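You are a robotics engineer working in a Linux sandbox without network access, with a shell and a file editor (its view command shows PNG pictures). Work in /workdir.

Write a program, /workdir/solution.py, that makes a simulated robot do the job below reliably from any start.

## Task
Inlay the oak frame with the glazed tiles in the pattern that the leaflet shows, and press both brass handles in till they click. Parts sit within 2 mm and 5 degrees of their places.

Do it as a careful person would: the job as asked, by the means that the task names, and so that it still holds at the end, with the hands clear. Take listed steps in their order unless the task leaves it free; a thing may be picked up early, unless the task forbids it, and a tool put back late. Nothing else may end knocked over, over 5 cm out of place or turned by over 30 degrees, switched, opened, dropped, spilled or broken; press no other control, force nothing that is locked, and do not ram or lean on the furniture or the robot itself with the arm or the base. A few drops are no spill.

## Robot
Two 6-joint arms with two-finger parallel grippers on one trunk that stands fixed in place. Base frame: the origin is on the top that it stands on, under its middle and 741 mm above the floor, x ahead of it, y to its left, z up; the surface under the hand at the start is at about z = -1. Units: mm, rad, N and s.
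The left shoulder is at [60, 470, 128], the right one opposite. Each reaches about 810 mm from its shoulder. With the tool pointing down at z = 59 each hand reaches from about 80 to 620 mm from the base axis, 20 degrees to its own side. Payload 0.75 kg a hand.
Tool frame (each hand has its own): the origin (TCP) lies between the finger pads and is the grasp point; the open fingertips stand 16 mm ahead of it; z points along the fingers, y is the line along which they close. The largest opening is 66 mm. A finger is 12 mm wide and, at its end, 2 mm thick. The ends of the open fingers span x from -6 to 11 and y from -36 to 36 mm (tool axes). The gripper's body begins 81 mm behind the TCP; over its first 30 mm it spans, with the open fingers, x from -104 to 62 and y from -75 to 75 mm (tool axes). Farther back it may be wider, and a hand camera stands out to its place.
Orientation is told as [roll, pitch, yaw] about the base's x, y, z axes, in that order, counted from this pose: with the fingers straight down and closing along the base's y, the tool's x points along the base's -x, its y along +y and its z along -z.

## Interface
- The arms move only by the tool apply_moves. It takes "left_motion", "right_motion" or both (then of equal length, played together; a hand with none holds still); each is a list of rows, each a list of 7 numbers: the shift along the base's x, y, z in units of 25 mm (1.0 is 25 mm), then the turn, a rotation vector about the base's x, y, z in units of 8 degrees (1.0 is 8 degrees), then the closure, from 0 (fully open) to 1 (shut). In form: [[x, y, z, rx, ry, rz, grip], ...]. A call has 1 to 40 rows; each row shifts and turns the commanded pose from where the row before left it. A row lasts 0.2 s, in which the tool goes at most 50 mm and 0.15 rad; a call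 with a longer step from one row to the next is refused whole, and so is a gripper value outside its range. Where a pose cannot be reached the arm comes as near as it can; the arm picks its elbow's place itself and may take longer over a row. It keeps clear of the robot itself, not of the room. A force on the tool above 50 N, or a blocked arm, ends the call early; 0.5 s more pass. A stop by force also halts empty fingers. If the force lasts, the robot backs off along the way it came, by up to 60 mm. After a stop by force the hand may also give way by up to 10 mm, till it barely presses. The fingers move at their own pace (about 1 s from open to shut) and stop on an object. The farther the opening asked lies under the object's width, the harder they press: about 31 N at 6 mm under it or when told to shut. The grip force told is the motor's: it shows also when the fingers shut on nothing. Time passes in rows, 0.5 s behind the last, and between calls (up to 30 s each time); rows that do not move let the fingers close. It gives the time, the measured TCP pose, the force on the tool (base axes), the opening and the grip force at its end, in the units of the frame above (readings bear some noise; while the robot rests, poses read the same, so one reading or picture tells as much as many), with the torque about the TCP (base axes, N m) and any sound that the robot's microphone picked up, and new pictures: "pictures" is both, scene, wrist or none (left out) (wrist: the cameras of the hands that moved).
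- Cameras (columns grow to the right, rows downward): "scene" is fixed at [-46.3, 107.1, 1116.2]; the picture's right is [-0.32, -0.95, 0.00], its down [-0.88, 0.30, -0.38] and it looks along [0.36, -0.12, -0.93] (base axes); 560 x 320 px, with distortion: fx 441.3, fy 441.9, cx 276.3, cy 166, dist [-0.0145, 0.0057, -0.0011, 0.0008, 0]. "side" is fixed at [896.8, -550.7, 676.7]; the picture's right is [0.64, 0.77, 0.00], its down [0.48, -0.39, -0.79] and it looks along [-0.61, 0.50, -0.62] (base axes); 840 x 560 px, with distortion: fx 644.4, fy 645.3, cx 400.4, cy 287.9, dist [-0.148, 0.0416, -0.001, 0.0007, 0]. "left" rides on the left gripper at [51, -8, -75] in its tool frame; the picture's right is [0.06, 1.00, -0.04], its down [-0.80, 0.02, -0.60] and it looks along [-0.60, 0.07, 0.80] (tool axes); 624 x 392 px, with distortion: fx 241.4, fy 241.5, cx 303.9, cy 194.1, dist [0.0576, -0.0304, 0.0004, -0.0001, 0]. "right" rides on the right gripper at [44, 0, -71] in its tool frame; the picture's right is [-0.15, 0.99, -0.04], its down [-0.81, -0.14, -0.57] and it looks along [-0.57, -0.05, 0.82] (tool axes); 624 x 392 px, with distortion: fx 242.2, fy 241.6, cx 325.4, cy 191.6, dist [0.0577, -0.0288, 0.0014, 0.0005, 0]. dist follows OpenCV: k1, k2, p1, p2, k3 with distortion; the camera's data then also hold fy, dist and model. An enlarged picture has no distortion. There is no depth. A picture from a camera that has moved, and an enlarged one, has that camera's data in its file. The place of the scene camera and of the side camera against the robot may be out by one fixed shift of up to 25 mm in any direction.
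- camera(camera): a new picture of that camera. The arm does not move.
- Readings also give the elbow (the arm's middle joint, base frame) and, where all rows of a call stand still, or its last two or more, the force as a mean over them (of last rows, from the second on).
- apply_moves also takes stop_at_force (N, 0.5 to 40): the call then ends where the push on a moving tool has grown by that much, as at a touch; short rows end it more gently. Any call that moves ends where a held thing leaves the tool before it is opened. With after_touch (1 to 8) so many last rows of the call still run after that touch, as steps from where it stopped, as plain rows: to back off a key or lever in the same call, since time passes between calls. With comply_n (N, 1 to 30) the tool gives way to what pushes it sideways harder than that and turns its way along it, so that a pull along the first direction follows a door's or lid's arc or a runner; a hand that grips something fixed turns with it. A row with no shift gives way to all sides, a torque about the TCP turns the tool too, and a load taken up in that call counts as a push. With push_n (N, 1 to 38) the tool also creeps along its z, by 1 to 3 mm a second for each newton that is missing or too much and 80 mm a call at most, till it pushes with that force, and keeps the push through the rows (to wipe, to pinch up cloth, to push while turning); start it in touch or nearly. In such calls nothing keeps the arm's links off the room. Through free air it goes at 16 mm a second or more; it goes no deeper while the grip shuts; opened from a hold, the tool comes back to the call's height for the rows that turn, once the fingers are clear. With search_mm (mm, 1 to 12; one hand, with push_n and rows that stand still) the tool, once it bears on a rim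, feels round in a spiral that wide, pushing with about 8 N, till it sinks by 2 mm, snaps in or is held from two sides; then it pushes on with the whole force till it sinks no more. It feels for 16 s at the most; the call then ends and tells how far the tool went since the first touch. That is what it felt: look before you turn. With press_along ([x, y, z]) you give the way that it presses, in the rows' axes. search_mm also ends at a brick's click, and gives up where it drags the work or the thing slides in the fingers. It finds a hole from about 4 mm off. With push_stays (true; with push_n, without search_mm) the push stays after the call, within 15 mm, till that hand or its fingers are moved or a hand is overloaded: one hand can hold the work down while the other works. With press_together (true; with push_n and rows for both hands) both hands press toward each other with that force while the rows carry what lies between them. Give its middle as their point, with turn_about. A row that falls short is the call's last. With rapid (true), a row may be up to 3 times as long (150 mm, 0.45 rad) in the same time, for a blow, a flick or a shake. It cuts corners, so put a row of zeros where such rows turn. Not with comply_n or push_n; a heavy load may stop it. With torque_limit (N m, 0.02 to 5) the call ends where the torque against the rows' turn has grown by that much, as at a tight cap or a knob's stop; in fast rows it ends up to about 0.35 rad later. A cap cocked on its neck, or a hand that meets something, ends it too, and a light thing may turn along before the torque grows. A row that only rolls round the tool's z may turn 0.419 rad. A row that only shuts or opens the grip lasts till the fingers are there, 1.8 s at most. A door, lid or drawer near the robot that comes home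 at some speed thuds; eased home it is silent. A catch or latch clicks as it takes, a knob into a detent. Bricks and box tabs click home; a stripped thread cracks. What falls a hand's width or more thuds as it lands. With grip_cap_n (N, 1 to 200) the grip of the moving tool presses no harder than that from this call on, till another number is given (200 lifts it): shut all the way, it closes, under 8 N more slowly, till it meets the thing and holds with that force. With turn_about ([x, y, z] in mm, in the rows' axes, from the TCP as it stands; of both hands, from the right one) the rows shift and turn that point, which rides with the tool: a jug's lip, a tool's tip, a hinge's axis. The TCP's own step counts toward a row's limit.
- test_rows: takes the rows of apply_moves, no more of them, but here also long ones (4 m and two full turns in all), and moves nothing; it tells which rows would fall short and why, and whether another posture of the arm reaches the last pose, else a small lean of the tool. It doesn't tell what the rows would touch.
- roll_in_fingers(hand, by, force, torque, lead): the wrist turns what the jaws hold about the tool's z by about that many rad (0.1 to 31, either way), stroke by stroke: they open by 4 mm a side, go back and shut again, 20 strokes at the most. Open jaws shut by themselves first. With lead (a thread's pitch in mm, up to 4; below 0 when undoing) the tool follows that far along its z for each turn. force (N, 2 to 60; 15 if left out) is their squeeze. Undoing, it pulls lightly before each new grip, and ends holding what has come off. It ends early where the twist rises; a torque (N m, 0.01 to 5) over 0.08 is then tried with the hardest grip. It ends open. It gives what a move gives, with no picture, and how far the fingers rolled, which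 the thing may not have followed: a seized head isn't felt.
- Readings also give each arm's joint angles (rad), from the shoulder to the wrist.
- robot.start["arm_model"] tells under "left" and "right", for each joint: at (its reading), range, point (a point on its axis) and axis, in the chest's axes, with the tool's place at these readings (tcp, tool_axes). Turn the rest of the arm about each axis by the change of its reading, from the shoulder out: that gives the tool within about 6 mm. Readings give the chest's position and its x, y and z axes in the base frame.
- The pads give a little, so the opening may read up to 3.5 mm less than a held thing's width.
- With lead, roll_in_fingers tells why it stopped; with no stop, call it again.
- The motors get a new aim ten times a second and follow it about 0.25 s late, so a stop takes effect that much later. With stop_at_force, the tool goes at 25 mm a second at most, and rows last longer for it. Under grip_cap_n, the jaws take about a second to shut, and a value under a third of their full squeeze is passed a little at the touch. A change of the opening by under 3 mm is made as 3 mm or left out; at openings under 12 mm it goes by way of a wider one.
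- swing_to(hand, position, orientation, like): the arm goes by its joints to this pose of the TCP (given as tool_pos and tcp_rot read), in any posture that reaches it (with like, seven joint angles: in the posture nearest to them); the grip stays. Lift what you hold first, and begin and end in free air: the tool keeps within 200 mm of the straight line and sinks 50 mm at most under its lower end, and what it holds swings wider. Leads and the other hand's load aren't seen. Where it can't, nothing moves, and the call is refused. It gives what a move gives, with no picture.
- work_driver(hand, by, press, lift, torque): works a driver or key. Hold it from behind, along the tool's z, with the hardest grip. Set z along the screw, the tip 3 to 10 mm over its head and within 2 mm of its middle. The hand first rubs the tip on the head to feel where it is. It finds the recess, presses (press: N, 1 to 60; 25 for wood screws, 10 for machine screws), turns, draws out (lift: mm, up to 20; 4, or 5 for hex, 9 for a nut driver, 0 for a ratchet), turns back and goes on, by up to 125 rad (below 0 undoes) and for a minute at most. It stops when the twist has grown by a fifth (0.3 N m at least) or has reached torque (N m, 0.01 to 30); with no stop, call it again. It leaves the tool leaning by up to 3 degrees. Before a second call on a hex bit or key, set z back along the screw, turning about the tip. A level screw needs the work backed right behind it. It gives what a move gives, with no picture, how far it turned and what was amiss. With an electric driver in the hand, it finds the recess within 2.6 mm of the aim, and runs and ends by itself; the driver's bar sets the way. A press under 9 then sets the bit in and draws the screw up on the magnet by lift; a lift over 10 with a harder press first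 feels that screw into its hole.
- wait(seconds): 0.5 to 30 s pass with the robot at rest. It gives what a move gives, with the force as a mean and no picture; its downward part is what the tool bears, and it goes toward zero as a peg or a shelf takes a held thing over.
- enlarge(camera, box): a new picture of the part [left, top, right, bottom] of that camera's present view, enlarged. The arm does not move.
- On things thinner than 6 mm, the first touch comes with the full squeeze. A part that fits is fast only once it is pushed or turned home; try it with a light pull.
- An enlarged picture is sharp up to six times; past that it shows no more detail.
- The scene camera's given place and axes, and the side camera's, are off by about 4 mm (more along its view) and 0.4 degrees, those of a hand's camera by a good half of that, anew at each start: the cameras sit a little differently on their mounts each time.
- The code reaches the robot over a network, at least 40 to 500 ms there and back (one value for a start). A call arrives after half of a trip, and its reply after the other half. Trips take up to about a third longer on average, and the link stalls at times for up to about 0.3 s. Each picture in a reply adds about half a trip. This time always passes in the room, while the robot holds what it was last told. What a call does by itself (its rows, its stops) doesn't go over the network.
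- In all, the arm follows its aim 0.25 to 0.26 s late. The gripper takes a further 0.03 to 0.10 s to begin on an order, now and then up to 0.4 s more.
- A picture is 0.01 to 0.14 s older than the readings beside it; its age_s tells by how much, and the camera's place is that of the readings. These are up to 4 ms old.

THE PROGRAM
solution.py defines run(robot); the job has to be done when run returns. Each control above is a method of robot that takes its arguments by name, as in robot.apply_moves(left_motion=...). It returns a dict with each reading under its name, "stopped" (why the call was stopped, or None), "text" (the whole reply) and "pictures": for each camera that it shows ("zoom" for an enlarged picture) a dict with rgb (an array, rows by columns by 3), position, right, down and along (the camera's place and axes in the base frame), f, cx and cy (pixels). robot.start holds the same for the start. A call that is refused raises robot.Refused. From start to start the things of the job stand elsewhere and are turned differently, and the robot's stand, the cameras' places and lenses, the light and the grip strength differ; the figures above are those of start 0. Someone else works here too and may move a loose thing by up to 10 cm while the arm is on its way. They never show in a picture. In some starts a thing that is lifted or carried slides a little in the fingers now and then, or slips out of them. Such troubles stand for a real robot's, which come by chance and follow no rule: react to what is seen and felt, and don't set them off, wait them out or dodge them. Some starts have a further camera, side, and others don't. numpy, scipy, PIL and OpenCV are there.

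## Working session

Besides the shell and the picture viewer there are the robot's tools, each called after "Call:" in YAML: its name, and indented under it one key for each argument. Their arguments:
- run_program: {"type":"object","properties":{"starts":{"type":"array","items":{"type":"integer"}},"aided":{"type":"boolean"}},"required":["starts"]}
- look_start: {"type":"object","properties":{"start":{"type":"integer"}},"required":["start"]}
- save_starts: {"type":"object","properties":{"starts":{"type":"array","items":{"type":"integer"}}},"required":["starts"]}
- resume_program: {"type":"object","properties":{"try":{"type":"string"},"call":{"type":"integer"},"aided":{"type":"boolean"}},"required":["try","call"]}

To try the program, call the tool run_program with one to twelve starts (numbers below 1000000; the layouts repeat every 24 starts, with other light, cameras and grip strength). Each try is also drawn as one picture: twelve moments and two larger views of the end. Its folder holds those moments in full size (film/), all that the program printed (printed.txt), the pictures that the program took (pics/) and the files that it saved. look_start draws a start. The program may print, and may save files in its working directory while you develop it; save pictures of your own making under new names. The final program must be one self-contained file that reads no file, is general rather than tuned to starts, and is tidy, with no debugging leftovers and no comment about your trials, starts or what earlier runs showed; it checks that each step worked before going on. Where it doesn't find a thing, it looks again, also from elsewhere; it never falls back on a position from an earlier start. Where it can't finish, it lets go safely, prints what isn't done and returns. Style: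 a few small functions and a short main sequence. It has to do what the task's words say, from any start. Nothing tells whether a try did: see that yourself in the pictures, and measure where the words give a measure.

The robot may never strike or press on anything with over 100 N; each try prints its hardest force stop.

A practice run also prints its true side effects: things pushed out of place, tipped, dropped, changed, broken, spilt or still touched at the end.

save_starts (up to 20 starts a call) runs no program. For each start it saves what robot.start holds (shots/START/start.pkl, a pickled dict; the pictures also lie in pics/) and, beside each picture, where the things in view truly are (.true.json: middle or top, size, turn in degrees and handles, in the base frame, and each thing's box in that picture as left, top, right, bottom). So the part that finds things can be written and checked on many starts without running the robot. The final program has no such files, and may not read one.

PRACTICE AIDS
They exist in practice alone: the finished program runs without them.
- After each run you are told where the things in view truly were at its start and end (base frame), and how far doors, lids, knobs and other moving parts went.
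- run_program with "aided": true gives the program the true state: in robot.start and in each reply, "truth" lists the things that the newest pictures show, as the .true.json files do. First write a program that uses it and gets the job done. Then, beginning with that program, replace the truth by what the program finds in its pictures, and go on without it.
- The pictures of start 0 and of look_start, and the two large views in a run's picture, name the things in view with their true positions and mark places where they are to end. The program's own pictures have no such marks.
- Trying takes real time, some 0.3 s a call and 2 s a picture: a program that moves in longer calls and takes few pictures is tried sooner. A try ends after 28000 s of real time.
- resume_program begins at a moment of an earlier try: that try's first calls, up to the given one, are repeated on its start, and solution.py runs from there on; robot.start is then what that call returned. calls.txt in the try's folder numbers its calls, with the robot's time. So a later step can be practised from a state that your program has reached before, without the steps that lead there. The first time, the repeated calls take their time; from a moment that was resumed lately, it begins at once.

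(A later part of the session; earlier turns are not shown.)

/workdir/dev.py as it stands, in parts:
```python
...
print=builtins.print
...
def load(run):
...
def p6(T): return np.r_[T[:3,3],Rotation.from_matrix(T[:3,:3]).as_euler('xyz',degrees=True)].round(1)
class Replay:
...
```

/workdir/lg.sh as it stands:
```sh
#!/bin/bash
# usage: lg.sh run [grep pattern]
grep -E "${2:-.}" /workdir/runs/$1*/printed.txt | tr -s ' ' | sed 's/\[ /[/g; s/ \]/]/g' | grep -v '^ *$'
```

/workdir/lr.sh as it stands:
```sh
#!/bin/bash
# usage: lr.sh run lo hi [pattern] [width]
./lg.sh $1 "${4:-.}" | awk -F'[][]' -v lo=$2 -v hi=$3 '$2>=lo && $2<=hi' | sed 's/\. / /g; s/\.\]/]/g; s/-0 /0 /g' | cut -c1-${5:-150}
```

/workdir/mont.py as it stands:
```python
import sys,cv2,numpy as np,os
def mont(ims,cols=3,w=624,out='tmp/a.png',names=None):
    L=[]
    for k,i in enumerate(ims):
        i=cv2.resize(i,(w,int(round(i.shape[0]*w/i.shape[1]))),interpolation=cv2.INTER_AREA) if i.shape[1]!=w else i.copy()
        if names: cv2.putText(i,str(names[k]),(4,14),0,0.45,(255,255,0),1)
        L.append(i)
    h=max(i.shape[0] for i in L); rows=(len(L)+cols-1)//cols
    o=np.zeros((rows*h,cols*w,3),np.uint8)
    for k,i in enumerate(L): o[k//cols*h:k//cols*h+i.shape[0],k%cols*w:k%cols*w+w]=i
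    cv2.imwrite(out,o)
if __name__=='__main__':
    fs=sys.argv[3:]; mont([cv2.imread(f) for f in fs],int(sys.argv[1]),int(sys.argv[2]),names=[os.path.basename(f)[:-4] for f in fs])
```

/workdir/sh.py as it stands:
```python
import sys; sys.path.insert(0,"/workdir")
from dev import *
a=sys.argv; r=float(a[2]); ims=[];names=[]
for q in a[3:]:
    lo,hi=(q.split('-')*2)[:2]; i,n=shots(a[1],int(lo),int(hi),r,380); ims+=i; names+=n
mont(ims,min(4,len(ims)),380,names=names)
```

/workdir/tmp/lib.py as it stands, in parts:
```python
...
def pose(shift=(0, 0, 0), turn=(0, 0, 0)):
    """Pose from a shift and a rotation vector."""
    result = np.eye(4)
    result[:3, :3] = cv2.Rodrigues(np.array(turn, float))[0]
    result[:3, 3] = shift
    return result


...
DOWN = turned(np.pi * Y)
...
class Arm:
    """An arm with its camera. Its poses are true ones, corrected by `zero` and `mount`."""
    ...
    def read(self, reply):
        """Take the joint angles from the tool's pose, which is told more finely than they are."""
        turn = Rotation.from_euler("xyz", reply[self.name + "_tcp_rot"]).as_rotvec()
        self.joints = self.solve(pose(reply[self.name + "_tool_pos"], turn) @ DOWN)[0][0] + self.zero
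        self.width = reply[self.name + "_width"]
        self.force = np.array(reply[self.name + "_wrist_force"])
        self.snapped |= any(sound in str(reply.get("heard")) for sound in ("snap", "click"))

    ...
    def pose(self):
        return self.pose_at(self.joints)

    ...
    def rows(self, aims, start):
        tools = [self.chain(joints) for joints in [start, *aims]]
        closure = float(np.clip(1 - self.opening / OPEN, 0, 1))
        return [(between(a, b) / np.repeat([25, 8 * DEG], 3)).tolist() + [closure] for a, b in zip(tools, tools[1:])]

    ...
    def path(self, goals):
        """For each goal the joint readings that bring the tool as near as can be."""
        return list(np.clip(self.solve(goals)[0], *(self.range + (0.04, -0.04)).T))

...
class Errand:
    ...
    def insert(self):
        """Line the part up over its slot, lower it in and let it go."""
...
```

```bash
cd /workdir && cat src/30_arm.py; for r in runs/02*; do n=$(grep -c 'plan [23] ' $r/printed.txt); [ $n -gt 0 ] && echo $r $n; done
```

```text
# ---------------------------------------------------------------- the arms

JOINTS = [0, 1, 3, 4, 5, 6]             # the readings that belong to real joints
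KINK = 0.196                            # the elbow's reading with the arm stretched
OPEN = 66.0
BODY = [grid((-35, 0, 35), (-75, -38, 0, 38, 75), (-81, -125)),        # rails
        grid((-104, -75, -45), (-25, 0, 25), (-81, -110, -145)),       # bracket
        grid((40, 62), (-22, 22), (-62, -100)),                        # camera
        grid((-40, 40), (-40, 40), (-160, -200, -240))]                # wrist


def fingers(opening):
    """Points on each of the two fingers in the tool frame, for one opening or several."""
    x, y, back = np.vstack([grid((-1, 0, 1), (0, 1), (0, 4, 10, 20, 35, 60)), grid((-0.5, 0.5), (0, 1), [0])]).T
    finger = np.c_[x * (6.3 + 0.21 * back), y * (2 + 0.4 * back), -back] + np.multiply.outer(opening, [Y / 2])
    return [TIP + finger * (1, side, 1) for side in (-1, 1)]


class Arm:
    """An arm with its camera. Its poses are true ones, corrected by `zero` and `mount`."""

    def __init__(self, robot, name):
        self.robot, self.name, self.side = robot, name, 1 if name == "left" else -1
        model = robot.start["arm_model"][name]
        links = np.diff([model["point"][index] for index in (1, 3, 5)] + [model["tcp"]], axis=0)
        self.shoulder, self.lengths = model["point"][1] + np.round(robot.start["chest position"]), norm(links, axis=1)
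        self.signs = np.where([1, 0, 0, 1, 0, 1], np.sign(model["axis"][0][2]), 1)
        self.range = np.array(model["range"])[JOINTS]
        self.range[2, 0] = KINK + 0.05
        self.zero = np.zeros(6)         # true joint angles less their readings
        self.barred = []                # postures from which the robot would go no farther
        self.camera, self.snapped = Camera(robot, name), False
        self.read(robot.wait(seconds=0.5))
        self.mount = inv(self.pose) @ camera_pose(self.camera.whole)
        self.correction = np.eye(4)     # what the frame last showed to be amiss with the camera's pose
        self.opening = self.width
        self.aim = None                 # joint angles of the commanded pose, where known

    def read(self, reply):
        """Take the joint angles from the tool's pose, which is told more finely than they are."""
        turn = Rotation.from_euler("xyz", reply[self.name + "_tcp_rot"]).as_rotvec()
        self.joints = self.solve(pose(reply[self.name + "_tool_pos"], turn) @ DOWN)[0][0] + self.zero
        self.width = reply[self.name + "_width"]
        self.force = np.array(reply[self.name + "_wrist_force"])
        self.snapped |= any(sound in str(reply.get("heard")) for sound in ("snap", "click"))

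    def chain(self, joints):
        """The tool's pose at these true joint angles."""
        (waist, shoulder, elbow, twist, bend, roll), (upper, fore, hand) = joints * self.signs, self.lengths
        return (pose(self.shoulder, waist * Z) @ turned((shoulder + KINK) * Y) @ pose(upper * Z, (elbow - KINK) * Y)
                @ pose(fore * Z, twist * Z) @ turned(bend * Y) @ pose(hand * Z, roll * Z))

    def pose_at(self, joints):
        return self.chain(joints + self.zero)

    @property
    def pose(self):
        return self.pose_at(self.joints)

    def solve(self, goals):
        """For each goal the joint readings that put the tool there, and how far they keep from their limits."""
        goals, (upper, fore, hand) = np.reshape(goals, (-1, 4, 4)), self.lengths
        wrist = goals[:, :3, 3] - hand * goals[:, :3, 2] - self.shoulder
        elbow = np.arccos((((wrist ** 2).sum(1) - upper ** 2 - fore ** 2) / (2 * upper * fore)).clip(-1, 0.992))
        shoulder = np.arccos(unit(wrist)[:, 2]) - np.arctan2(fore * np.sin(elbow), upper + fore * np.cos(elbow))
        turn = (Rotation.from_euler("ZY", np.c_[heading(wrist.T), shoulder + elbow]).inv().as_matrix() @ goals[:, :3, :3]).T
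        joints = np.c_[heading(wrist.T), shoulder - KINK, elbow + KINK, heading(turn[2]), np.arccos(turn[2, 2].clip(-1, 1)),
                       np.arctan2(turn[1, 2], -turn[0, 2])] * self.signs - self.zero
        margins = [joints - self.range[:, 0], self.range[:, 1] - joints, joints[:, 4] - 0.2]
        return joints, np.column_stack(margins + [abs(joints - posture).max(1) + 0.05 for posture in self.barred]).min(1)

    def reaches(self, goals):
        return self.solve(goals)[1] > 0.15

    def anchor(self):
        """Make the commanded pose known by commanding the pose that the arm has."""
        self.aim = self.joints - self.sag(self.joints)
        tool = self.chain(self.aim)
        angles = Rotation.from_matrix((tool @ DOWN)[:3, :3]).as_euler("xyz")
        self.read(self.robot.swing_to(hand=self.name, position=tool[:3, 3].tolist(), orientation=angles.tolist(),
                                      like=np.insert(self.aim, 2, 0).tolist()))

    def sag(self, joints, way=0):
        """How far weight and friction keep the joints from their aim as they move this way."""
        (_, upper, fore, twist, bend, _), sin, cos = joints + (0, KINK, joints[1], 0, 0, 0), np.sin, np.cos
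        load = 5.7 * sin(upper) + 3.3 * sin(fore)       # N m at the shoulder
        weight = [0, 3 * load, 1 + 7 * sin(fore), -10 * sin(fore) * sin(twist) * sin(bend),
                  6.5 * (cos(fore) * sin(bend) + sin(fore) * cos(twist) * cos(bend)), 0]
        return (weight - way * np.array([2.4, 5 + 1.5 * abs(load), 7.5, 3.3, 4, 3.2])) / 1000

    def rows(self, aims, start):
        tools = [self.chain(joints) for joints in [start, *aims]]
        closure = float(np.clip(1 - self.opening / OPEN, 0, 1))
        return [(between(a, b) / np.repeat([25, 8 * DEG], 3)).tolist() + [closure] for a, b in zip(tools, tools[1:])]

    def send(self, aims):
        """Command these joint aims one after the other."""
        for first in range(0, len(aims), 40):
            batch = aims[first:first + 40]
            reply = self.robot.apply_moves(**{self.name + "_motion": self.rows(batch, self.aim)})
            self.read(reply)
            self.aim = batch[-1]
            if reply["stopped"] or "out of reach" in reply["text"]:
                self.barred += [self.joints] * (not reply["stopped"])
                print([l[:200] for l in reply["text"].split("\n") if "out of reach" in l]) #DEV
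                raise Trouble(f"the {self.name} arm was stopped: {reply['stopped'] or 'out of reach'}")

    def follow(self, path):
        """Take the joints along the path, each aimed so far ahead that it does move."""
        steps = np.diff([self.joints, *path], axis=0)
        ways = np.sign(steps) * (abs(steps) > 3e-4)
        taut = [self.joints - self.sag(self.joints, 0.6 * ways[0])] * (len(path) > 1)
        self.send(self.paced(taut + [joints - self.sag(joints, way) for joints, way in zip(path, ways)]))
        if abs(self.joints - path[-1]).max() > 0.12:
            raise Trouble(f"the {self.name} arm fell short")

    def paced(self, aims):
        """The aims with long steps divided into rows, and without the steps too small for the arm to notice."""
        result, aims = [self.aim], list(aims)
        while aims:
            change = between(self.chain(result[-1]), self.chain(aims[0]))
            length = max(norm(change[:3]) / 46, norm(change[3:]) / 0.146)
            if length > 1:
                aims[:1] = np.linspace(result[-1], aims[0], int(length) + 2)[1:]
            else:
                result += [aims.pop(0)] * int(length > 0.008)
        return result[1:]

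    def path(self, goals):
        """For each goal the joint readings that bring the tool as near as can be."""
        return list(np.clip(self.solve(goals)[0], *(self.range + (0.04, -0.04)).T))

    def straight(self, start, goal, stride=25.0):
        """Joint path along a straight line, `stride` mm a row."""
        change = between(start, goal)
        steps = int(max(norm(change[:3]) / stride, norm(change[3:]) / 0.12)) + 1
        return self.path([moved(start, change * (step + 1) / steps) for step in range(steps)])

    def move(self, goal, stride=10.0):
        self.follow(self.straight(self.pose, goal, stride))

    def route(self, goal, height):
        """Joint path up to `height` at least, across with the wrist on a straight line, and down to the goal."""
        start, end = ends = [raised(tool, max(0, height - tool[2, 3])) for tool in (self.pose, goal)]
        first, last = self.path(ends)
        tools = [self.pose_at(joints) for joints in np.linspace(first, last, 7)]
        swing = 6 * max(norm(between(a, b)[3:]) for a, b in zip(tools, tools[1:]))
        tools = []
        for share in np.linspace(0, 1, int(max(norm((end - start)[:3, 3]) / 40, swing / 0.135)) + 2)[1:]:
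            tool, blend = self.pose_at(first + share * (last - first)), start + share * (end - start)
            wrist = (blend[:3, 3] - self.lengths[2] * blend[:3, 2] - self.shoulder)[:2]
            wrist += unit(wrist) * max(0, 230 - norm(wrist)) * np.sin(share * np.pi)
            tool[:3, 3] = *(self.shoulder[:2] + wrist + self.lengths[2] * tool[:2, 2]), blend[2, 3]
            tools.append(tool)
        return (self.straight(self.pose, start) * int(height > self.pose[2, 3]) + self.path(tools)
                + self.straight(end, goal) * int(height > goal[2, 3]))

    def travel(self, goal, height):
        self.follow(self.route(goal, height))

    def settle(self, goal, within, tries, points=TIP + grid((-20, 20), (-20, 20), [0])):
        """Bring these points of the tool to rest where they are at the goal, by the wrist alone if that will do."""
        def miss(tool):
            gaps = carry(tool, points) - carry(goal, points)
            return max(norm(gaps[:, :2], axis=1).max() / within, abs(gaps[:, 2]).max() / (within + 0.6))

        extra = np.zeros(6)
        for _ in range(tries):
            if miss(self.pose) < 1:
                break
            error, before = between(np.eye(4), inv(self.pose) @ goal), self.joints
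            swing = np.cross(Z, error[:3]) / self.lengths[2] + error[5] * Z
            swung = self.pose @ pose(-self.lengths[2] * Z, swing) @ pose(self.lengths[2] * Z)
            change = self.path([swung if miss(swung) < 0.85 and before[4] > 0.5 else goal])[0] - before
            change *= abs(change) > 0.001
            self.send(self.paced([before + change + extra - self.sag(before, 0.9 * np.sign(change))]))
            extra = np.clip(extra + 0.2 * (before + change - self.joints), -0.008, 0.008)

    def yielding(self, force):
        """How far the joints have to be aimed beyond where they are for the tool to push with this force."""
        levers = [(self.pose_at(self.joints + turn) - self.pose)[:3, 3] for turn in np.eye(6) / 1000]
        return np.array([3, 3, 3, 8, 8, 0]) / 1000 * (levers @ force)

    def grip(self, opening):
        """Open or shut the fingers to this opening and wait till they are there."""
        self.opening = opening
        self.send([self.aim] * 2)

    def look(self, points=None, margin=0.0):
        return self.masked(self.camera.look(self.pose @ self.mount, points, margin))

    def masked(self, view, pieces=()):
        knuckles = [grid((-10, 24), side * (self.width / 2 + np.array([9, 48])), (-42, -72)) for side in (-1, 1)]
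        leeway = grid(*[(-0.7, 0.7)] * 3)[:, None]
        view.clear &= ~view.cover([carry(self.pose, np.vstack(piece + leeway))
                                   for piece in [*fingers(self.width), *knuckles, *pieces]], 2)
        return view

    def park(self):
        spot = pose((190, self.side * 680, 200), self.side * Z) @ DOWN
        if norm(between(self.pose, spot)[:3]) > 30:
            self.travel(spot, 150)
runs/020_start81 1
runs/020_start85 2
runs/021_start108 3
runs/021_start116 2
runs/022_start102 11
runs/022_start108 6
runs/022_start110 14
runs/022_start116 1
runs/023_start132 11
runs/023_start134 1
runs/023_start139 1
runs/023_start140 4
runs/023_start143 2
runs/024_start156 3
runs/024_start157 4
runs/024_start163 41
runs/024_start164 2
```

```bash
cd /workdir && grep -n "^def \|^class " dev.py; sed -n '/^def load/,/^def [a-k]/p' dev.py | head -30; sed -n '/^def state/,/^def [a-r]/p' dev.py | head -30; cat build.py | head -70
```

```text
6:def load(run):
15:def draw(v,items=(),s=1,col=(255,255,0)):
20:def p6(T): return np.r_[T[:3,3],Rotation.from_matrix(T[:3,:3]).as_euler('xyz',degrees=True)].round(1)
21:class Replay:
33:def undist(w,camera,s=1.5):
37:def toolpose(r,h): return pose(r[h+'_tool_pos'],Rotation.from_euler('xyz',r[h+'_tcp_rot']).as_rotvec())@DOWN
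38:def topview(v,z,x=(-60,760),y=(-620,620),s=1.):
43:def shots(run,lo,hi,r=60,w=400):
59:def state(run,call):
def load(run):
    d=glob.glob('/workdir/runs/%s*'%run)[0]
    start,rec,keep=pickle.load(open(d+'/rec.pkl','rb'))
    zs=sorted(glob.glob(d+'/pics/*zoom.png'),key=lambda f:int(os.path.basename(f).split('_')[0]))
    metas=[r[2]['pictures']['zoom'] for r in rec if isinstance(r[2],dict) and 'zoom' in r[2].get('pictures',{})]
    def view(k):
        m=dict(k.get('meta') or metas[k['n']]); m['rgb']=cv2.imread(zs[k['n']])[...,::-1].copy() if k.get('jpg') is None else cv2.imdecode(k['jpg'],1)
        v=View(m,k['camera']); v.clear=cv2.imdecode(k['clear'],0); return v
    return start,rec,keep,view
def draw(v,items=(),s=1,col=(255,255,0)):
def state(run,call):
    """arms and bench as of the last stock-taking before this call"""
    st,rec,K,view=load(run); R=Replay(run); arms=[Arm(R,'left'),Arm(R,'right')]
    r=[q[2] for q in rec[:call] if isinstance(q[2],dict) and 'left_tool_pos' in q[2]][-1]
    for a in arms: a.zero,a.mount=K[0]['arms'][a.name]; a.read(r)
    scans=[k for k in K if k['tag']=='scan' and k['call']<=call]
    b=Bench(K[0]['frame'],view(scans[0])); b.frame.place=scans[-1]['frame']
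    for s,f in zip(b.slots,[k for k in K if 'filled' in k and k['call']<=call][-1]['filled']): s.filled=f
    for n,p,t,s in [k for k in K if k['tag']=='stock' and k['call']<=call][-1]['loose']:
        b.loose.append(Thing(SH[n],p)); b.loose[-1].tint=t; b.loose[-1].score=s
    return arms,b
import sys,glob,re
mode=sys.argv[1]
parts=[open(f).read().strip('\n') for f in sorted(glob.glob('/workdir/src/*.py'))]
s='\n\n\n'.join(parts)+'\n'
if mode=='final':
    s=''.join(l for l in s.splitlines(True) if '#DEV' not in l)
else:
    for f in sys.argv[2:]: s+='\n\n'+open(f).read()
    s+='\n\n'+open('/workdir/exp/recorder.py').read()
open('/workdir/tmp/lib.py' if mode=='lib' else '/workdir/solution.py','w').write(s)
```

```bash
cd /workdir && for r in 022_start102 022_start108 022_start110 023_start132 024_start156 024_start157 024_start164; do echo == $r; ./lr.sh $r 0 5000 'plan [23]|NEXT.* 43 |TROUBLE' 150 | awk '!s[$1]++' | head -14; done
```

```text
== 022_start102
[240] TROUBLE the left arm was stopped: stopped in row 7 (left hand): the held thing left the tool; the commanded ['insert', 'bring', 'go', 'follow', 
[541] TROUBLE a square is not where it was seen ['look_over', 'inspect']
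[619] TROUBLE a square is not where it was seen ['look_over', 'inspect']
[710] TROUBLE the square was not gripped well ['pick']
[858] TROUBLE a large triangle is not where it was seen ['look_over', 'inspect']
[1154] plan 2 right cost 13.1 pick [188.4 -172.9 26.4 -1.1 1.8 118.2] [0 0 0] put [280.8 -205.6 35 -42 0 45]
[1174] plan 2 right cost 13.0 pick [294.7 -216.8 39.7 0.7 6.1 42.3] [0 0 0] put [299.2 -224.1 35 42 0 45]
[1177] plan 2 right cost 12.5 pick [295.4 -216.1 40.2 -0.2 8.3 43.4] [0 0 0] put [299.2 -224.1 35 42 0 45]
[1194] plan 2 right cost 13.6 pick [276.3 -216.3 39.3 6.6 -4.9 43.4] [0 0 0] put [297.7 -222.6 35 42 0 45]
[1205] TROUBLE the small triangle was not gripped well ['pick']
[1311] TROUBLE a small triangle is not where it was seen ['look_over', 'inspect']
[1433] TROUBLE a small triangle is not where it was seen ['look_over', 'inspect']
[1511] plan 2 right cost 13.6 pick [286.6 -206.6 38.4 -0.5 -1.6 35.4] [0 0 0] put [299.6 -224.9 35 42 0 45]
[1514] plan 2 right cost 13.2 pick [288 -205 39.8 -0.7 6.7 34.7] [0 0 0] put [299.6 -224.9 35 42 0 45]
== 022_start108
[134] TROUBLE a square is not where it was seen ['look_over', 'inspect']
[432] TROUBLE the left arm was stopped: stopped in row 7 (left hand): the held thing left the tool; the commanded ['insert', 'bring', 'go', 'follow', 
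[931] plan 2 right cost 15.5 pick [243 -428.8 24.1 1.2 -1.1 11.2] [0 0 0] put [262.2 -187.6 29.5 42.3 5.9 5.4]
[1102] TROUBLE the small triangle could not be lined up ['insert', 'align']
[1137] plan 2 left cost 14.6 pick [319.7 510.1 21 -2.5 0.7 -3.8] [0 0 0] put [250.4 253.7 30 42 0 -45]
[1140] plan 2 left cost 14.4 pick [316.3 510.1 35.7 1.7 -4.1 -2.7] [0 0 0] put [252.3 252.4 29.5 42.3 5.9 -39.6]
[1202] plan 3 right cost 32.1 pick [270.3 -176.5 22.5 0 32 -31.8] [0 0 0] put [246.1 -173.1 39.5 0 -58 0]
[1205] plan 3 right cost 31.3 pick [270.2 -177.8 22.5 0 32 -31.4] [0 0 0] put [246.1 -173.1 39.5 0 -58 0]
[1222] TROUBLE a small triangle is not where it was seen ['look_over', 'inspect']
[1248] TROUBLE a small triangle is not where it was seen ['look_over', 'inspect']
[1273] plan 2 right cost 16.1 pick [254.2 -172.5 36.2 1.5 -1.3 85.5] [0 0 0] put [260 -187.6 29.5 -42.3 5.9 -140.4]
[1489] TROUBLE the right arm was stopped: stopped in row 4 (right hand): the held thing left the tool; the commande ['pick', 'move', 'follow', 'send']
== 022_start110
[88] plan 3 right cost 24.3 pick [412.9 -439.1 23.2 0.1 9.3 90.8] [0 0 0] put [279.7 -210.4 41.8 0 -58 135]
[91] plan 3 right cost 23.8 pick [414 -439 23.1 0 9.2 90.8] [0 0 0] put [279.7 -210.4 41.8 0 -58 135]
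[157] TROUBLE a square is not where it was seen ['approach', 'inspect']
[201] plan 2 right cost 10.4 pick [274.8 -201.5 33.4 0.1 -1.5 45] [0 0 0] put [275.7 -201.7 29.9 42 0 45]
[536] TROUBLE the frame is not where it was ['insert', 'align', 'measure', 'frame_views', 'correction']
[932] plan 2 left cost 14.9 pick [191.2 -34.2 40.3 -4.1 14.3 -101.5] [0 0 0] put [271 226.7 30.1 42.3 -5.9 -50.4]
[935] plan 2 left cost 14.6 pick [190 -32.7 24.3 -0.4 2.1 -97.9] [0 0 0] put [289.8 245.4 30.1 -42.3 -5.9 -39.6]
[938] plan 2 left cost 14.1 pick [191.1 -33.9 38.8 -0.7 13.1 -97.6] [0 0 0] put [289.8 245.4 30.1 -42.3 -5.9 -39.6]
[941] plan 2 left cost 15.7 pick [190.7 -38.5 41.6 -1.3 13 -98.2] [0 0 0] put [288.1 247.1 30.1 -43.1 -11.8 -34.1]
[951] TROUBLE the small triangle was not gripped well ['pick']
[1073] TROUBLE a small triangle is not where it was seen ['look_over', 'inspect']
[1099] plan 2 right cost 14.2 pick [191.5 -23.6 23.8 1.7 -0.1 81.3] [0 0 0] put [282.5 -211.7 30.1 42.3 -5.9 39.6]
[1102] plan 2 right cost 13.8 pick [192 -22.8 23.5 -0.1 -0.5 82.4] [0 0 0] put [282.5 -211.7 30.1 42.3 -5.9 39.6]
[1123] plan 2 right cost 13.5 pick [261.8 -201.7 33.3 5.5 -0.7 45.9] [0 0 0] put [282.5 -208.5 29.9 42 0 45]
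== 023_start132
[756] TROUBLE a large triangle is not where it was seen ['approach', 'inspect']
[1037] plan 2 left cost 13.7 pick [312.9 496 31.7 0 0 -1] [0 0 0] put [248.9 252.3 27.7 47 0 -45]
[1040] plan 2 left cost 14.8 pick [318.4 506.8 19.6 0 0 -7.4] [0 3 0] put [248.9 252.3 27.7 47 0 -45]
[1054] TROUBLE the small triangle was not gripped well ['pick']
[1155] TROUBLE the small triangle was lost from sight ['seat', 'track']
[1236] plan 2 right cost 16.5 pick [250.9 -432.2 19 0 8 -11.4] [0 0 0] put [251.1 -188.5 27.3 -47.3 5.4 174.1]
[1326] plan 2 left cost 13.9 pick [312.1 515.7 31 0 0 -2.9] [0 0 0] put [248.9 252.3 27.7 47 0 -45]
[1329] TROUBLE a small triangle is not where it was seen ['approach', 'inspect']
[1409] plan 2 left cost 13.9 pick [311.9 515.9 32.4 0 0 -2.7] [0 0 0] put [248.9 252.3 27.7 47 0 -45]
[1412] TROUBLE a small triangle is not where it was seen ['approach', 'inspect']
[1495] plan 2 left cost 14.8 pick [313.9 516.6 33.1 0 8 -3.1] [0 0 0] put [243.5 257.6 27.3 47.3 5.4 -84.1]
[1498] TROUBLE a small triangle is not where it was seen ['approach', 'inspect']
[1578] plan 2 left cost 16.0 pick [315.3 509.3 19.9 0 -8 -1.7] [0 0 0] put [247.1 253.7 27.9 47.3 -5.4 -50.9]
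[1581] plan 2 left cost 15.8 pick [316.4 508.2 19.9 0 -8 -0.1] [0 0 0] put [247.1 253.7 27.9 47.3 -5.4 -50.9]
== 024_start156
[372] TROUBLE the left arm was stopped: stopped in row 16 (left hand): the held thing left the tool; the commanded ['insert', 'bring', 'go', 'follow',
[925] plan 2 right cost 14.8 pick [247.1 -430.9 19.8 0 0 -7] [0 0 0] put [249.8 -165.9 27.9 -47 0 45]
[949] plan 2 left cost 15.1 pick [321.2 506.7 19.9 -0.1 -0.1 -8.3] [0 3 0] put [248.6 252.5 27.9 47 0 -45]
[952] plan 2 left cost 14.6 pick [322.5 507.5 19.8 0 0 -5.8] [0 0 0] put [248.6 252.5 27.9 47 0 -45]
== 024_start157
[861] plan 2 right cost 14.2 pick [316.2 -399.5 26.7 0 0 -34.4] [0 0 0] put [266.5 -142.5 34.8 -47 0 90]
[864] TROUBLE a small triangle is not where it was seen ['approach', 'inspect']
[942] plan 2 right cost 13.7 pick [314.9 -400.5 26.8 0 0 -29.4] [0 0 0] put [267.3 -142 34.8 -47 0 90]
[945] TROUBLE a small triangle is not where it was seen ['approach', 'inspect']
[1023] plan 2 right cost 14.8 pick [318.3 -400.9 26.1 0 8 -34.6] [0 0 0] put [267.8 -139.8 34.4 -47.3 5.4 84.1]
[1026] plan 2 right cost 13.9 pick [316.8 -401.6 26.1 0 8 -33] [0 0 0] put [267.8 -139.8 34.4 -47.3 5.4 84.1]
== 024_start164
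[791] TROUBLE the left arm was stopped: stopped in row 4 (left hand): the held thing left the tool; the commanded ['pick', 'move', 'follow', 'send']
[867] TROUBLE a small triangle is not where it was seen ['look_over', 'look_from', 'inspect']
[1101] plan 2 left cost 13.2 pick [433.8 507.4 18.5 0 0 6.9] [0 0 0] put [262.3 254.2 26.6 47 0 -45]
[1104] plan 2 left cost 12.7 pick [432.6 512.3 18.5 0 0 6.2] [0 0 0] put [262.3 254.2 26.6 47 0 -45]
```

```bash
cd /workdir && cat > exp/t_calls.py <<'E'
import sys; sys.path.insert(0,"/workdir")
from dev import *
run,lo,hi=sys.argv[1],int(sys.argv[2]),int(sys.argv[3])
st,rec,K,view=load(run); R=Replay(run); arms={n:Arm(R,n) for n in('left','right')}
for a in arms.values(): a.zero,a.mount=K[0]['arms'][a.name]
np.set_printoptions(suppress=True,precision=1,linewidth=200)
for i in range(lo,hi+1):
    n,kw,r=rec[i-1][:3]
    if not isinstance(r,dict) or 'left_tool_pos' not in r: print(i,n); continue
    h=sys.argv[4]; a=arms[h]; a.read(r); rows=np.array(kw.get(h+'_motion',[[0]*7]))
    print(i,n[:5],len(rows),(rows[:,:3].sum(0)*25),p6(a.pose@DOWN),'w',a.width,'F',a.force,r.get('heard') or '',r['t'],(r['stopped'] or '')[:40])
    if len(sys.argv)>5: print(rows*[25,25,25,8,8,8,66]); print(r['text'][:900])
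E
OMP_NUM_THREADS=1 python3 exp/t_calls.py 024_start163 1116 1126 left;OMP_NUM_THREADS=1 python3 exp/t_calls.py 024_start163 1123 1123 left v; OMP_NUM_THREADS=1 python3 exp/t_calls.py 024_start163 1163 1170 left
```

```text
1116 apply 1 [ 0.1  1.  -3.3] [501.7 385.9  40.9  -0.   -0.  -10.5] w 31.0 F [ 1.5 -0.1  2.5]  1532.2 
1117 apply 1 [1.4 0.1 8.1] [499.9 387.2  40.6   0.2   0.6 -10.1] w 31.0 F [-2.7  0.5 -1.5]  1532.9 
1118 apply 5 [ -1.5   0.1 -21.2] [500.1 386.8  27.9  -0.1   0.1 -10.3] w 31.0 F [ 0.4 -0.7  2.9]  1534.5 
1119 apply 1 [ 3.6 -0.5  8.3] [500.9 388.3  27.7   0.2  -0.   -9.9] w 31.0 F [ 2.2  1.3 -1.3]  1535.3 
1120 apply 1 [-1.6 -1.  -0.1] [500.9 387.1  27.6  -0.2  -0.  -10.4] w 31.0 F [ 2.6 -0.4 -0.7]  1536.1 
1121 apply 1 [ 0.1  1.1 -0.1] [499.9 387.5  27.5  -0.1   0.2 -10. ] w 31.0 F [ 0.5  0.7 -0.9]  1536.8 
1122 apply 2 [0. 0. 0.] [498.9 388.1  27.6   0.    0.5 -10. ] w 20.2 F [-0.8  0.   0.1]  1538.0 
1123 apply 4 [ 0.7 -0.6 33.2] [499.2 387.4  31.6  -0.1   0.3 -10.2] w 12.0 F [-0.4 -0.5  1.6]  1539.1 stopped in row 3 (left hand): the force 
1124 swing 1 [0 0 0] [499.3 387.4  31.5  -0.1   0.3 -10.2] w 12.0 F [ 3.6  0.2 -0.7]  1539.9 
1125 swing 1 [0 0 0] [499.3 387.4  31.5  -0.1   0.3 -10.2] w 12.0 F [ 3.1 -1.8 -0.4]  1540.7 
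1126 apply 17 [-303.8  280.8  158.6] [186.6 678.7 198.4  -0.1   0.2  57.4] w 12.0 F [-1.6 -1.8 -3.4]  1544.7 
1123 apply 4 [ 0.7 -0.6 33.2] [499.2 387.4  31.6  -0.1   0.3 -10.2] w 12.0 F [-0.4 -0.5  1.6]  1539.1 stopped in row 3 (left hand): the force 
[[ 0.9 -0.3  4.9 -0.1 -0.5 -0.  53.6]
 [ 0.7 -0.2 11.7 -0.1 -0.4 -0.1 53.6]
 [-0.4 -0.   8.3 -0.   0.  -0.1 53.6]
 [-0.4 -0.   8.3 -0.   0.  -0.1 53.6]]
t: 1539.1
left_tool_pos: [489.9, 389.9, 36.8]
left_tcp_rot: [-0.056, 0.037, -0.146]
left_wrist_force: [-0.4, -0.5, 1.6]
left_moment: [0.08, 0.15, -0.03]
left_width: 12.0
left_gripper_force: 0.1
left_joint angles: [0.159, 0.429, 0.0, 1.627, 0.063, 1.124, -0.016]
left_elbow: [236.8, 442.1, 375.9]
right_tool_pos: [320.1, -410.3, 172.4]
right_tcp_rot: [0.075, -0.777, 1.454]
right_wrist_force: [0.0, 0.8, -0.3]
right_moment: [-0.08, -0.04, -0.09]
right_width: 66.0
right_gripper_force: 0.1
right_joint angles: [-0.302, -0.211, 0.0, 2.19, 0.744, 1.471, -1.984]
right_elbow: [55.8, -468.8, 433.9]
left joints allow a turn about the tool's z of: [2.967, -2.967]
chest position: [-0.0, 0.0, 127.8]
chest axes: [[1.0, 0.0, 0.0], [0.0, 1.0, 0.0], [0.0, 0.0, 1.0]]
stops so far: 1, the hardest at 50 N
stopped in row 3 (left hand): the force on the tool passed its limit at 50 N (the readings are from after t
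1163 swing 1 [0 0 0] [285.5 229.2  60.3   0.1   0.1 -44.8] w 11.8 F [ 0.1 -0.3  0.1]  1609.0 
1164 apply 12 [ 22.1  10.4 -16.7] [299.2 246.   37.1 -47.1   0.3 -45.3] w 11.8 F [ 0.8 -0.4  2.4]  1611.9 
1165 apply 1 [ 1.   0.4 -6.5] [300.2 246.4  31.2 -46.9   0.2 -45.2] w 11.8 F [1.6 0.  2.8]  1612.7 
1166 apply 1 [ 2.4 -0.2  3.8] [300.2 247.2  30.  -46.6   0.5 -45.2] w 11.8 F [-1.7  0.5 -0.3]  1613.6 
1167 apply 2 [0. 0. 0.] [300.5 247.2  29.7 -46.6   0.3 -45.2] w 20.8 F [ 0.8 -0.5  0.4]  1614.8 
1168 apply 9 [24.9 25.3 -1.5] [326.  272.3  30.7 -46.8   0.1 -45. ] w 20.8 F [-4.4  0.7  0.9]  1617.1 
1169 apply 2 [0. 0. 0.] [326.5 272.7  31.3 -46.8   0.3 -45.6] w 23.8 F [-4.8  0.3  0.7]  1618.1 
1170 apply 4 [16.3 15.4 29.6] [341.7 287.4  51.9 -46.6   0.5 -45.4] w 23.8 F [-0.4  0.1 -3.6]  1619.5 
```

```bash
cd /workdir && ./lr.sh 024_start157 845 1060 'NEXT|plan|inspect|TROUBLE|gripped|again' 160; cat exp/t_insp.py; OMP_NUM_THREADS=1 python3 exp/t_insp.py 024_start157 850 1030
```

```text
[856] NEXT red small triangle [314.5 -390 8.2 -90 -45 147.9] [0.71 0.2]
[861] inspect r 0.95 [315.2 -391.1 8.2 -90 -45 145.6] [-0.1 -0.1 0.3 -0.2 -1 -0] [0.82 0.35]
[861] plan 2 right cost 14.2 pick [316.2 -399.5 26.7 0 0 -34.4] [0 0 0] put [266.5 -142.5 34.8 -47 0 90]
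[864] Trying again: a small triangle is not where it was seen
[864] TROUBLE a small triangle is not where it was seen ['approach', 'inspect']
[939] NEXT red small triangle [311.9 -391 9.5 -89.1 -44 146.6] [0.83 0.32]
[942] inspect r 0.9 [313.3 -392.1 8.2 -90 -45 150.6] [0.2 1.7 2.1 -2.3 0.3 -0] [0.5 0.35]
[942] plan 2 right cost 13.7 pick [314.9 -400.5 26.8 0 0 -29.4] [0 0 0] put [267.3 -142 34.8 -47 0 90]
[945] Trying again: a small triangle is not where it was seen
[945] TROUBLE a small triangle is not where it was seen ['approach', 'inspect']
[1020] NEXT red small triangle [314.1 -390.9 7.6 -91.2 -43.6 148.3] [0.74 0.23]
[1023] inspect r 0.97 [315.6 -391.1 8.1 -90 -45 145.4] [0.2 0.1 -0.3 -0.4 -1.2 -0] [0.78 0.3]
[1023] plan 2 right cost 14.8 pick [318.3 -400.9 26.1 0 8 -34.6] [0 0 0] put [267.8 -139.8 34.4 -47.3 5.4 84.1]
[1026] inspect r 0.77 [313.9 -391.9 8.2 -90 -45 147] [-0.2 0.1 1.4 0.5 -0.3 -0] [0.67 0.34]
[1026] plan 2 right cost 13.9 pick [316.8 -401.6 26.1 0 8 -33] [0 0 0] put [267.8 -139.8 34.4 -47.3 5.4 84.1]
[1028] again [0.1 -0.1 -0.3 0 0 0.2]
[1032] gripped [0.07 0.12 -0.52] 12.0 13.0 [-0.5 0.5 -0.4]
[1034] again [1.3 0.7 -2.3 2.3 -2.1 1.6]
[1044] NEXT red small triangle [276.5 -147.5 17.4 -33.4 -28.8 -126.2] [0 0]
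[1047] inspect r 0.96 [275.4 -146.3 11.7 0 0 -133.1] [-0.8 0.3 1.5 2.3 3.7 0] [0.98 0.29]
[1047] plan 0 right cost 3.1 pick [277.7 -143.9 34.5 0 0 46.9] [0 0 0] put [386.9 -26.3 43.5 0 0 45.2]
[1050] inspect r 0.94 [275.9 -146.2 11.8 0 0 -134.2] [0.7 0.4 -2.4 -0.5 -0.6 -0] [0.97 0.28]
[1052] again [0.7 -0.1 -0.1 0 0 -0]
[1056] gripped [0.36 0.12 -0.27] 20.2 21.4 [-0.4 0.3 0.3]
[1058] again [1.1 -0.3 0.4 0 0 -0.1]
import sys; sys.path.insert(0,"/workdir")
from dev import *
run,lo,hi=sys.argv[1],int(sys.argv[2]),int(sys.argv[3]); r=float((sys.argv+[45])[4])
st,rec,K,view=load(run); ims=[];names=[]
for k in K:
    if k['tag']=='inspect' and lo<=k['call']<=hi:
        v=view(k); sh=SH[k['shape']]; t=Thing(sh,k['place']); t.note_colour(v)
        c=v.crop(t.middle,r); ims.append(draw(c,[(sh,t.place)],240/c.size[0])[:240]); names.append('%d %.2f %.2f'%(k['call'],k['found'],t.likeness(v)))
mont(ims[:21],7,240,names=names)
```

View /workdir/tmp/a.png

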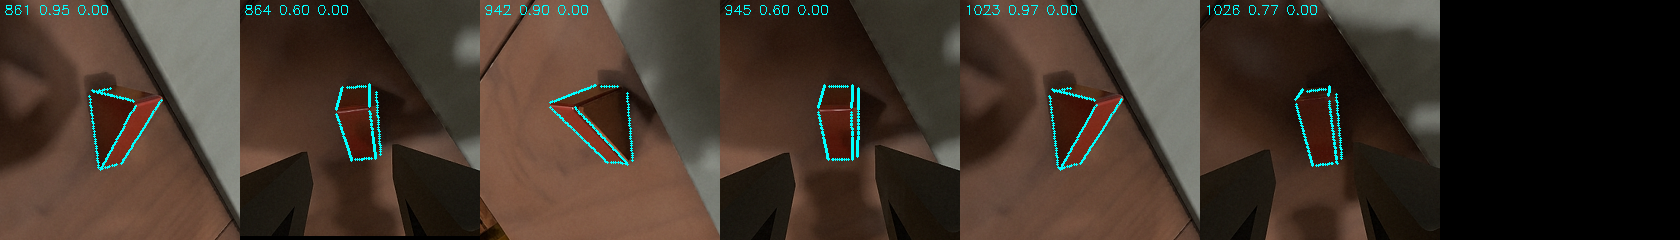

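```bash
cd /workdir && ./lr.sh 024_start148 1130 1280 'NEXT|plan|inspect|TROUBLE|gripped|again' 160; ./lr.sh 024_start164 780 880 'NEXT|plan|inspect|TROUBLE|gripped|again' 160; OMP_NUM_THREADS=1 python3 exp/t_calls.py 024_start148 1152 1165 right | cut -c1-130;  OMP_NUM_THREADS=1 python3 exp/t_calls.py 024_start148 1152 1165 left | cut -c1-130 | head -3; OMP_NUM_THREADS=1 python3 sh.py 024_start148 70 1140-1165
```

```text
[1147] NEXT brass handle [488.8 5.6 13.6 95 0 -98] [0.21 0.79]
[1152] inspect l 0.92 [487.8 6 13.3 95 0 -98.3] [0.7 -0.7 -1.7 -0.3 0.2 0] [0.22 0.86]
[1152] plan 1 left cost 45.3 pick [455.2 -6.8 19.5 15 0 -98.3] [0 3 -5.6] put [241.5 160.2 19.4 15 0 -45]
[1155] inspect l 0.93 [488.7 5.2 13.3 95 0 -98.3] [0.5 -0.3 -0.9 -0.1 -0.1 0] [0.24 0.87]
[1155] plan 1 left cost 45.1 pick [456.1 -7.5 19.5 15 0 -98.3] [0 3 -5.6] put [241.5 160.2 19.4 15 0 -45]
[1157] again [-0.1 1.6 -1.2 0.2 0.5 0]
[1162] gripped [0.25 0.26 -0.77] 0.0 8.7 [-3.5 6.9 0.5]
[1164] Trying again: the handle was not gripped well
[1164] TROUBLE the handle was not gripped well ['pick']
[1187] NEXT brass handle [496.7 6 10.9 89 -0.5 -95.7] [0.22 0.83]
[1190] inspect l 0.83 [495.8 7.2 11.7 90.8 -0.9 -96.2] [1.2 -0.6 -1.9 0 0 0] [0.25 0.86]
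[1190] plan 1 left cost 43.4 pick [484.8 43.7 19.4 0.9 8.8 173.9] [0 -3 0] put [318.5 155 20.3 0 13 -0]
[1193] inspect l 0.77 [498.9 6.1 10.1 87.2 -0.3 -97.8] [0.3 1.1 3 0 0 0] [0.26 0.91]
[1193] plan 0 left cost 22.0 pick [486.3 43.2 16.7 0.3 29.2 172.3] [0 0 0] put [251.9 102.3 42.2 0 -58 -84.7]
[1196] inspect l 0.82 [497.5 6.2 10.7 89.7 -0.1 -95.4] [0 0 -0.1 0 0 0] [0.26 1.02]
[1196] plan 1 left cost 44.1 pick [467.7 7 20.1 9.8 -8 -96.7] [0 3 -5.6] put [230.6 171 19.8 15.1 -7.7 -47.1]
[1199] inspect l 0.92 [496.8 6.2 11 90.2 -0.2 -95.6] [0.4 -0.5 -1 0 0 0] [0.26 0.9]
[1201] again [-0.2 0.6 0.2 -0.1 0.6 -0.3]
[1209] gripped [-0.22 0.29 0.62] 7.3 8.7 [0.8 -0.9 0.4]
[1211] again [-0.1 -0.1 0.4 -0.5 -0.4 -0.1]
[1216] NEXT brass handle [250.8 194 13.2 95 0 -45] [0.26 1.02]
[1219] inspect l 0.94 [251.5 195 13.3 95 0 -45] [0.2 -0.1 -0.6 0.8 -0.8 0] [0.24 0.9]
[1219] plan 0 left cost 29.6 pick [263.3 157.3 17.6 0 37 -135] [0 0 -5.6] put [321.6 108.8 42.2 0 -58 -84.7]
[1222] inspect l 0.92 [250.5 194.6 13.2 95 0 -45] [0 0.1 -0.2 -0.4 -0.1 0] [0.25 0.85]
[1222] plan 0 left cost 29.0 pick [262.3 156.9 17.5 0 37 -135] [0 0 -5.6] put [321.6 108.8 42.2 0 -58 -84.7]
[1224] again [0 0.3 0.1 -0.6 0.5 -0.3]
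[1227] gripped [-0.4 -0.1 0.64] 7.3 8.7 [-1.6 1.7 1.5]
[1229] again [0.5 -0.1 -0.3 0.3 -0.6 0.4]
[780] inspect r 0.98 [126.4 -0.3 -8.5 0 0 -90.3] [0.1 0.2 -0.3 0.4 -1.3 -0] [0.25 1.47]
[780] plan 0 left cost 3.4 pick [126.3 -3.6 14.3 0 0 -90.3] [0 0 0] put [301.5 139.9 35.3 0 0 178.4]
[785] inspect l 0.98 [125.3 2.5 -8.4 0 0 -90.4] [0.3 0.3 2 -2.1 -3.1 0] [0.22 0.57]
[785] plan 0 left cost 2.6 pick [125.2 -0.8 14.4 0 0 -90.4] [0 0 0] put [301.5 139.9 35.3 0 0 178.4]
[787] again [-0.5 -0.3 -0.4 0 0 -0.1]
[790] gripped [0.56 -0.31 0.15] 31.6 32.4 [-0.6 1.6 5.1]
[791] Trying again: the left arm was stopped: stopped in row 4 (left hand): the held thing left the tool; the commanded pose is now the measured one
[791] TROUBLE the left arm was stopped: stopped in row 4 (left hand): the held thing left the tool; the commanded ['pick', 'move', 'follow', 'send']
[815] NEXT yellow large triangle [136 3.7 -8.4 0 0 -87.7] [0.18 0.72]
[818] inspect l 0.98 [135.2 2.7 -8.5 0 0 -87.8] [-0.6 0.2 2.3 -0.8 -0.1 0] [0.31 0.93]
[818] plan 0 left cost 3.2 pick [135.3 -0.6 14.3 0 0 -87.8] [0 0 0] put [301.5 139.9 35.3 0 0 178.4]
[821] inspect l 0.98 [135.4 1.9 -8.5 0 0 -87.5] [0 0.5 2.1 -0.7 -1 0] [0.2 0.52]
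[823] again [-0.5 -0.7 -0.5 0 0 -0]
[830] gripped [-0.41 0.02 -0.78] 31.6 32.4 [0.5 1.9 2.3]
[832] again [0.5 -0.4 0 0 0 0.2]
[862] NEXT red small triangle [249.9 -142.1 3.6 0 0 66.6] [0.73 0.12]
[867] Trying again: a small triangle is not where it was seen
[867] TROUBLE a small triangle is not where it was seen ['look_over', 'look_from', 'inspect']
1152 enlarge
1153 swing 1 [0 0 0] [ 322.3 -414.6  174.6   -0.1  -45.    90.2] w 66.1 F [-3.8  2.4 -1.4]  1486.0 
1154 apply 1 [0 0 0] [ 322.3 -414.6  174.6   -0.1  -45.    90.2] w 66.1 F [-3.1  1.1 -0.3]  1488.3 
1155 enlarge
1156 apply 1 [0 0 0] [ 322.3 -414.6  174.6   -0.1  -45.    90.2] w 66.1 F [-3.8  1.6 -1.8]  1494.4 
1157 enlarge
1158 apply 1 [0 0 0] [ 322.3 -414.6  174.6   -0.1  -45.    90.2] w 66.1 F [-3.1  1.4 -1.8]  1495.6 
1159 apply 1 [0 0 0] [ 322.3 -414.6  174.6   -0.1  -45.    90.2] w 66.1 F [-3.3  1.6 -1.8]  1497.3 
1160 apply 1 [0 0 0] [ 322.3 -414.6  174.6   -0.1  -45.    90.2] w 66.1 F [-2.7  1.2 -1.5]  1498.3 
1161 apply 1 [0 0 0] [ 322.3 -414.6  174.6   -0.1  -45.    90.2] w 66.1 F [-3.5  1.4 -0.6]  1499.2 
1162 apply 1 [0 0 0] [ 322.3 -414.6  174.6   -0.1  -45.    90.2] w 66.1 F [-4.1  2.2 -1.2]  1500.7 
1163 apply 1 [0 0 0] [ 322.3 -414.6  174.6   -0.1  -45.    90.2] w 66.1 F [-3.9  2.  -0.5]  1502.1 
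1164 apply 1 [0 0 0] [ 322.3 -414.6  174.6   -0.1  -45.    90.2] w 66.1 F [-4.   1.2 -1.7]  1503.7 
1165 swing 1 [0 0 0] [ 322.3 -414.6  174.6   -0.1  -45.    90.2] w 66.1 F [-3.2  2.2 -0.6]  1504.6 
1152 enlarge
1153 swing 1 [0 0 0] [471.3  12.6  92.8   0.3 -15.9 -59.7] w 66.1 F [ 2.7 -3.   0.1]  1486.0 
1154 apply 7 [-26.6 -19.8 -29.5] [444.8  -7.6  70.9  15.1  -0.  -98.4] w 18.5 F [-4.   5.4  0. ]  1488.3 
```

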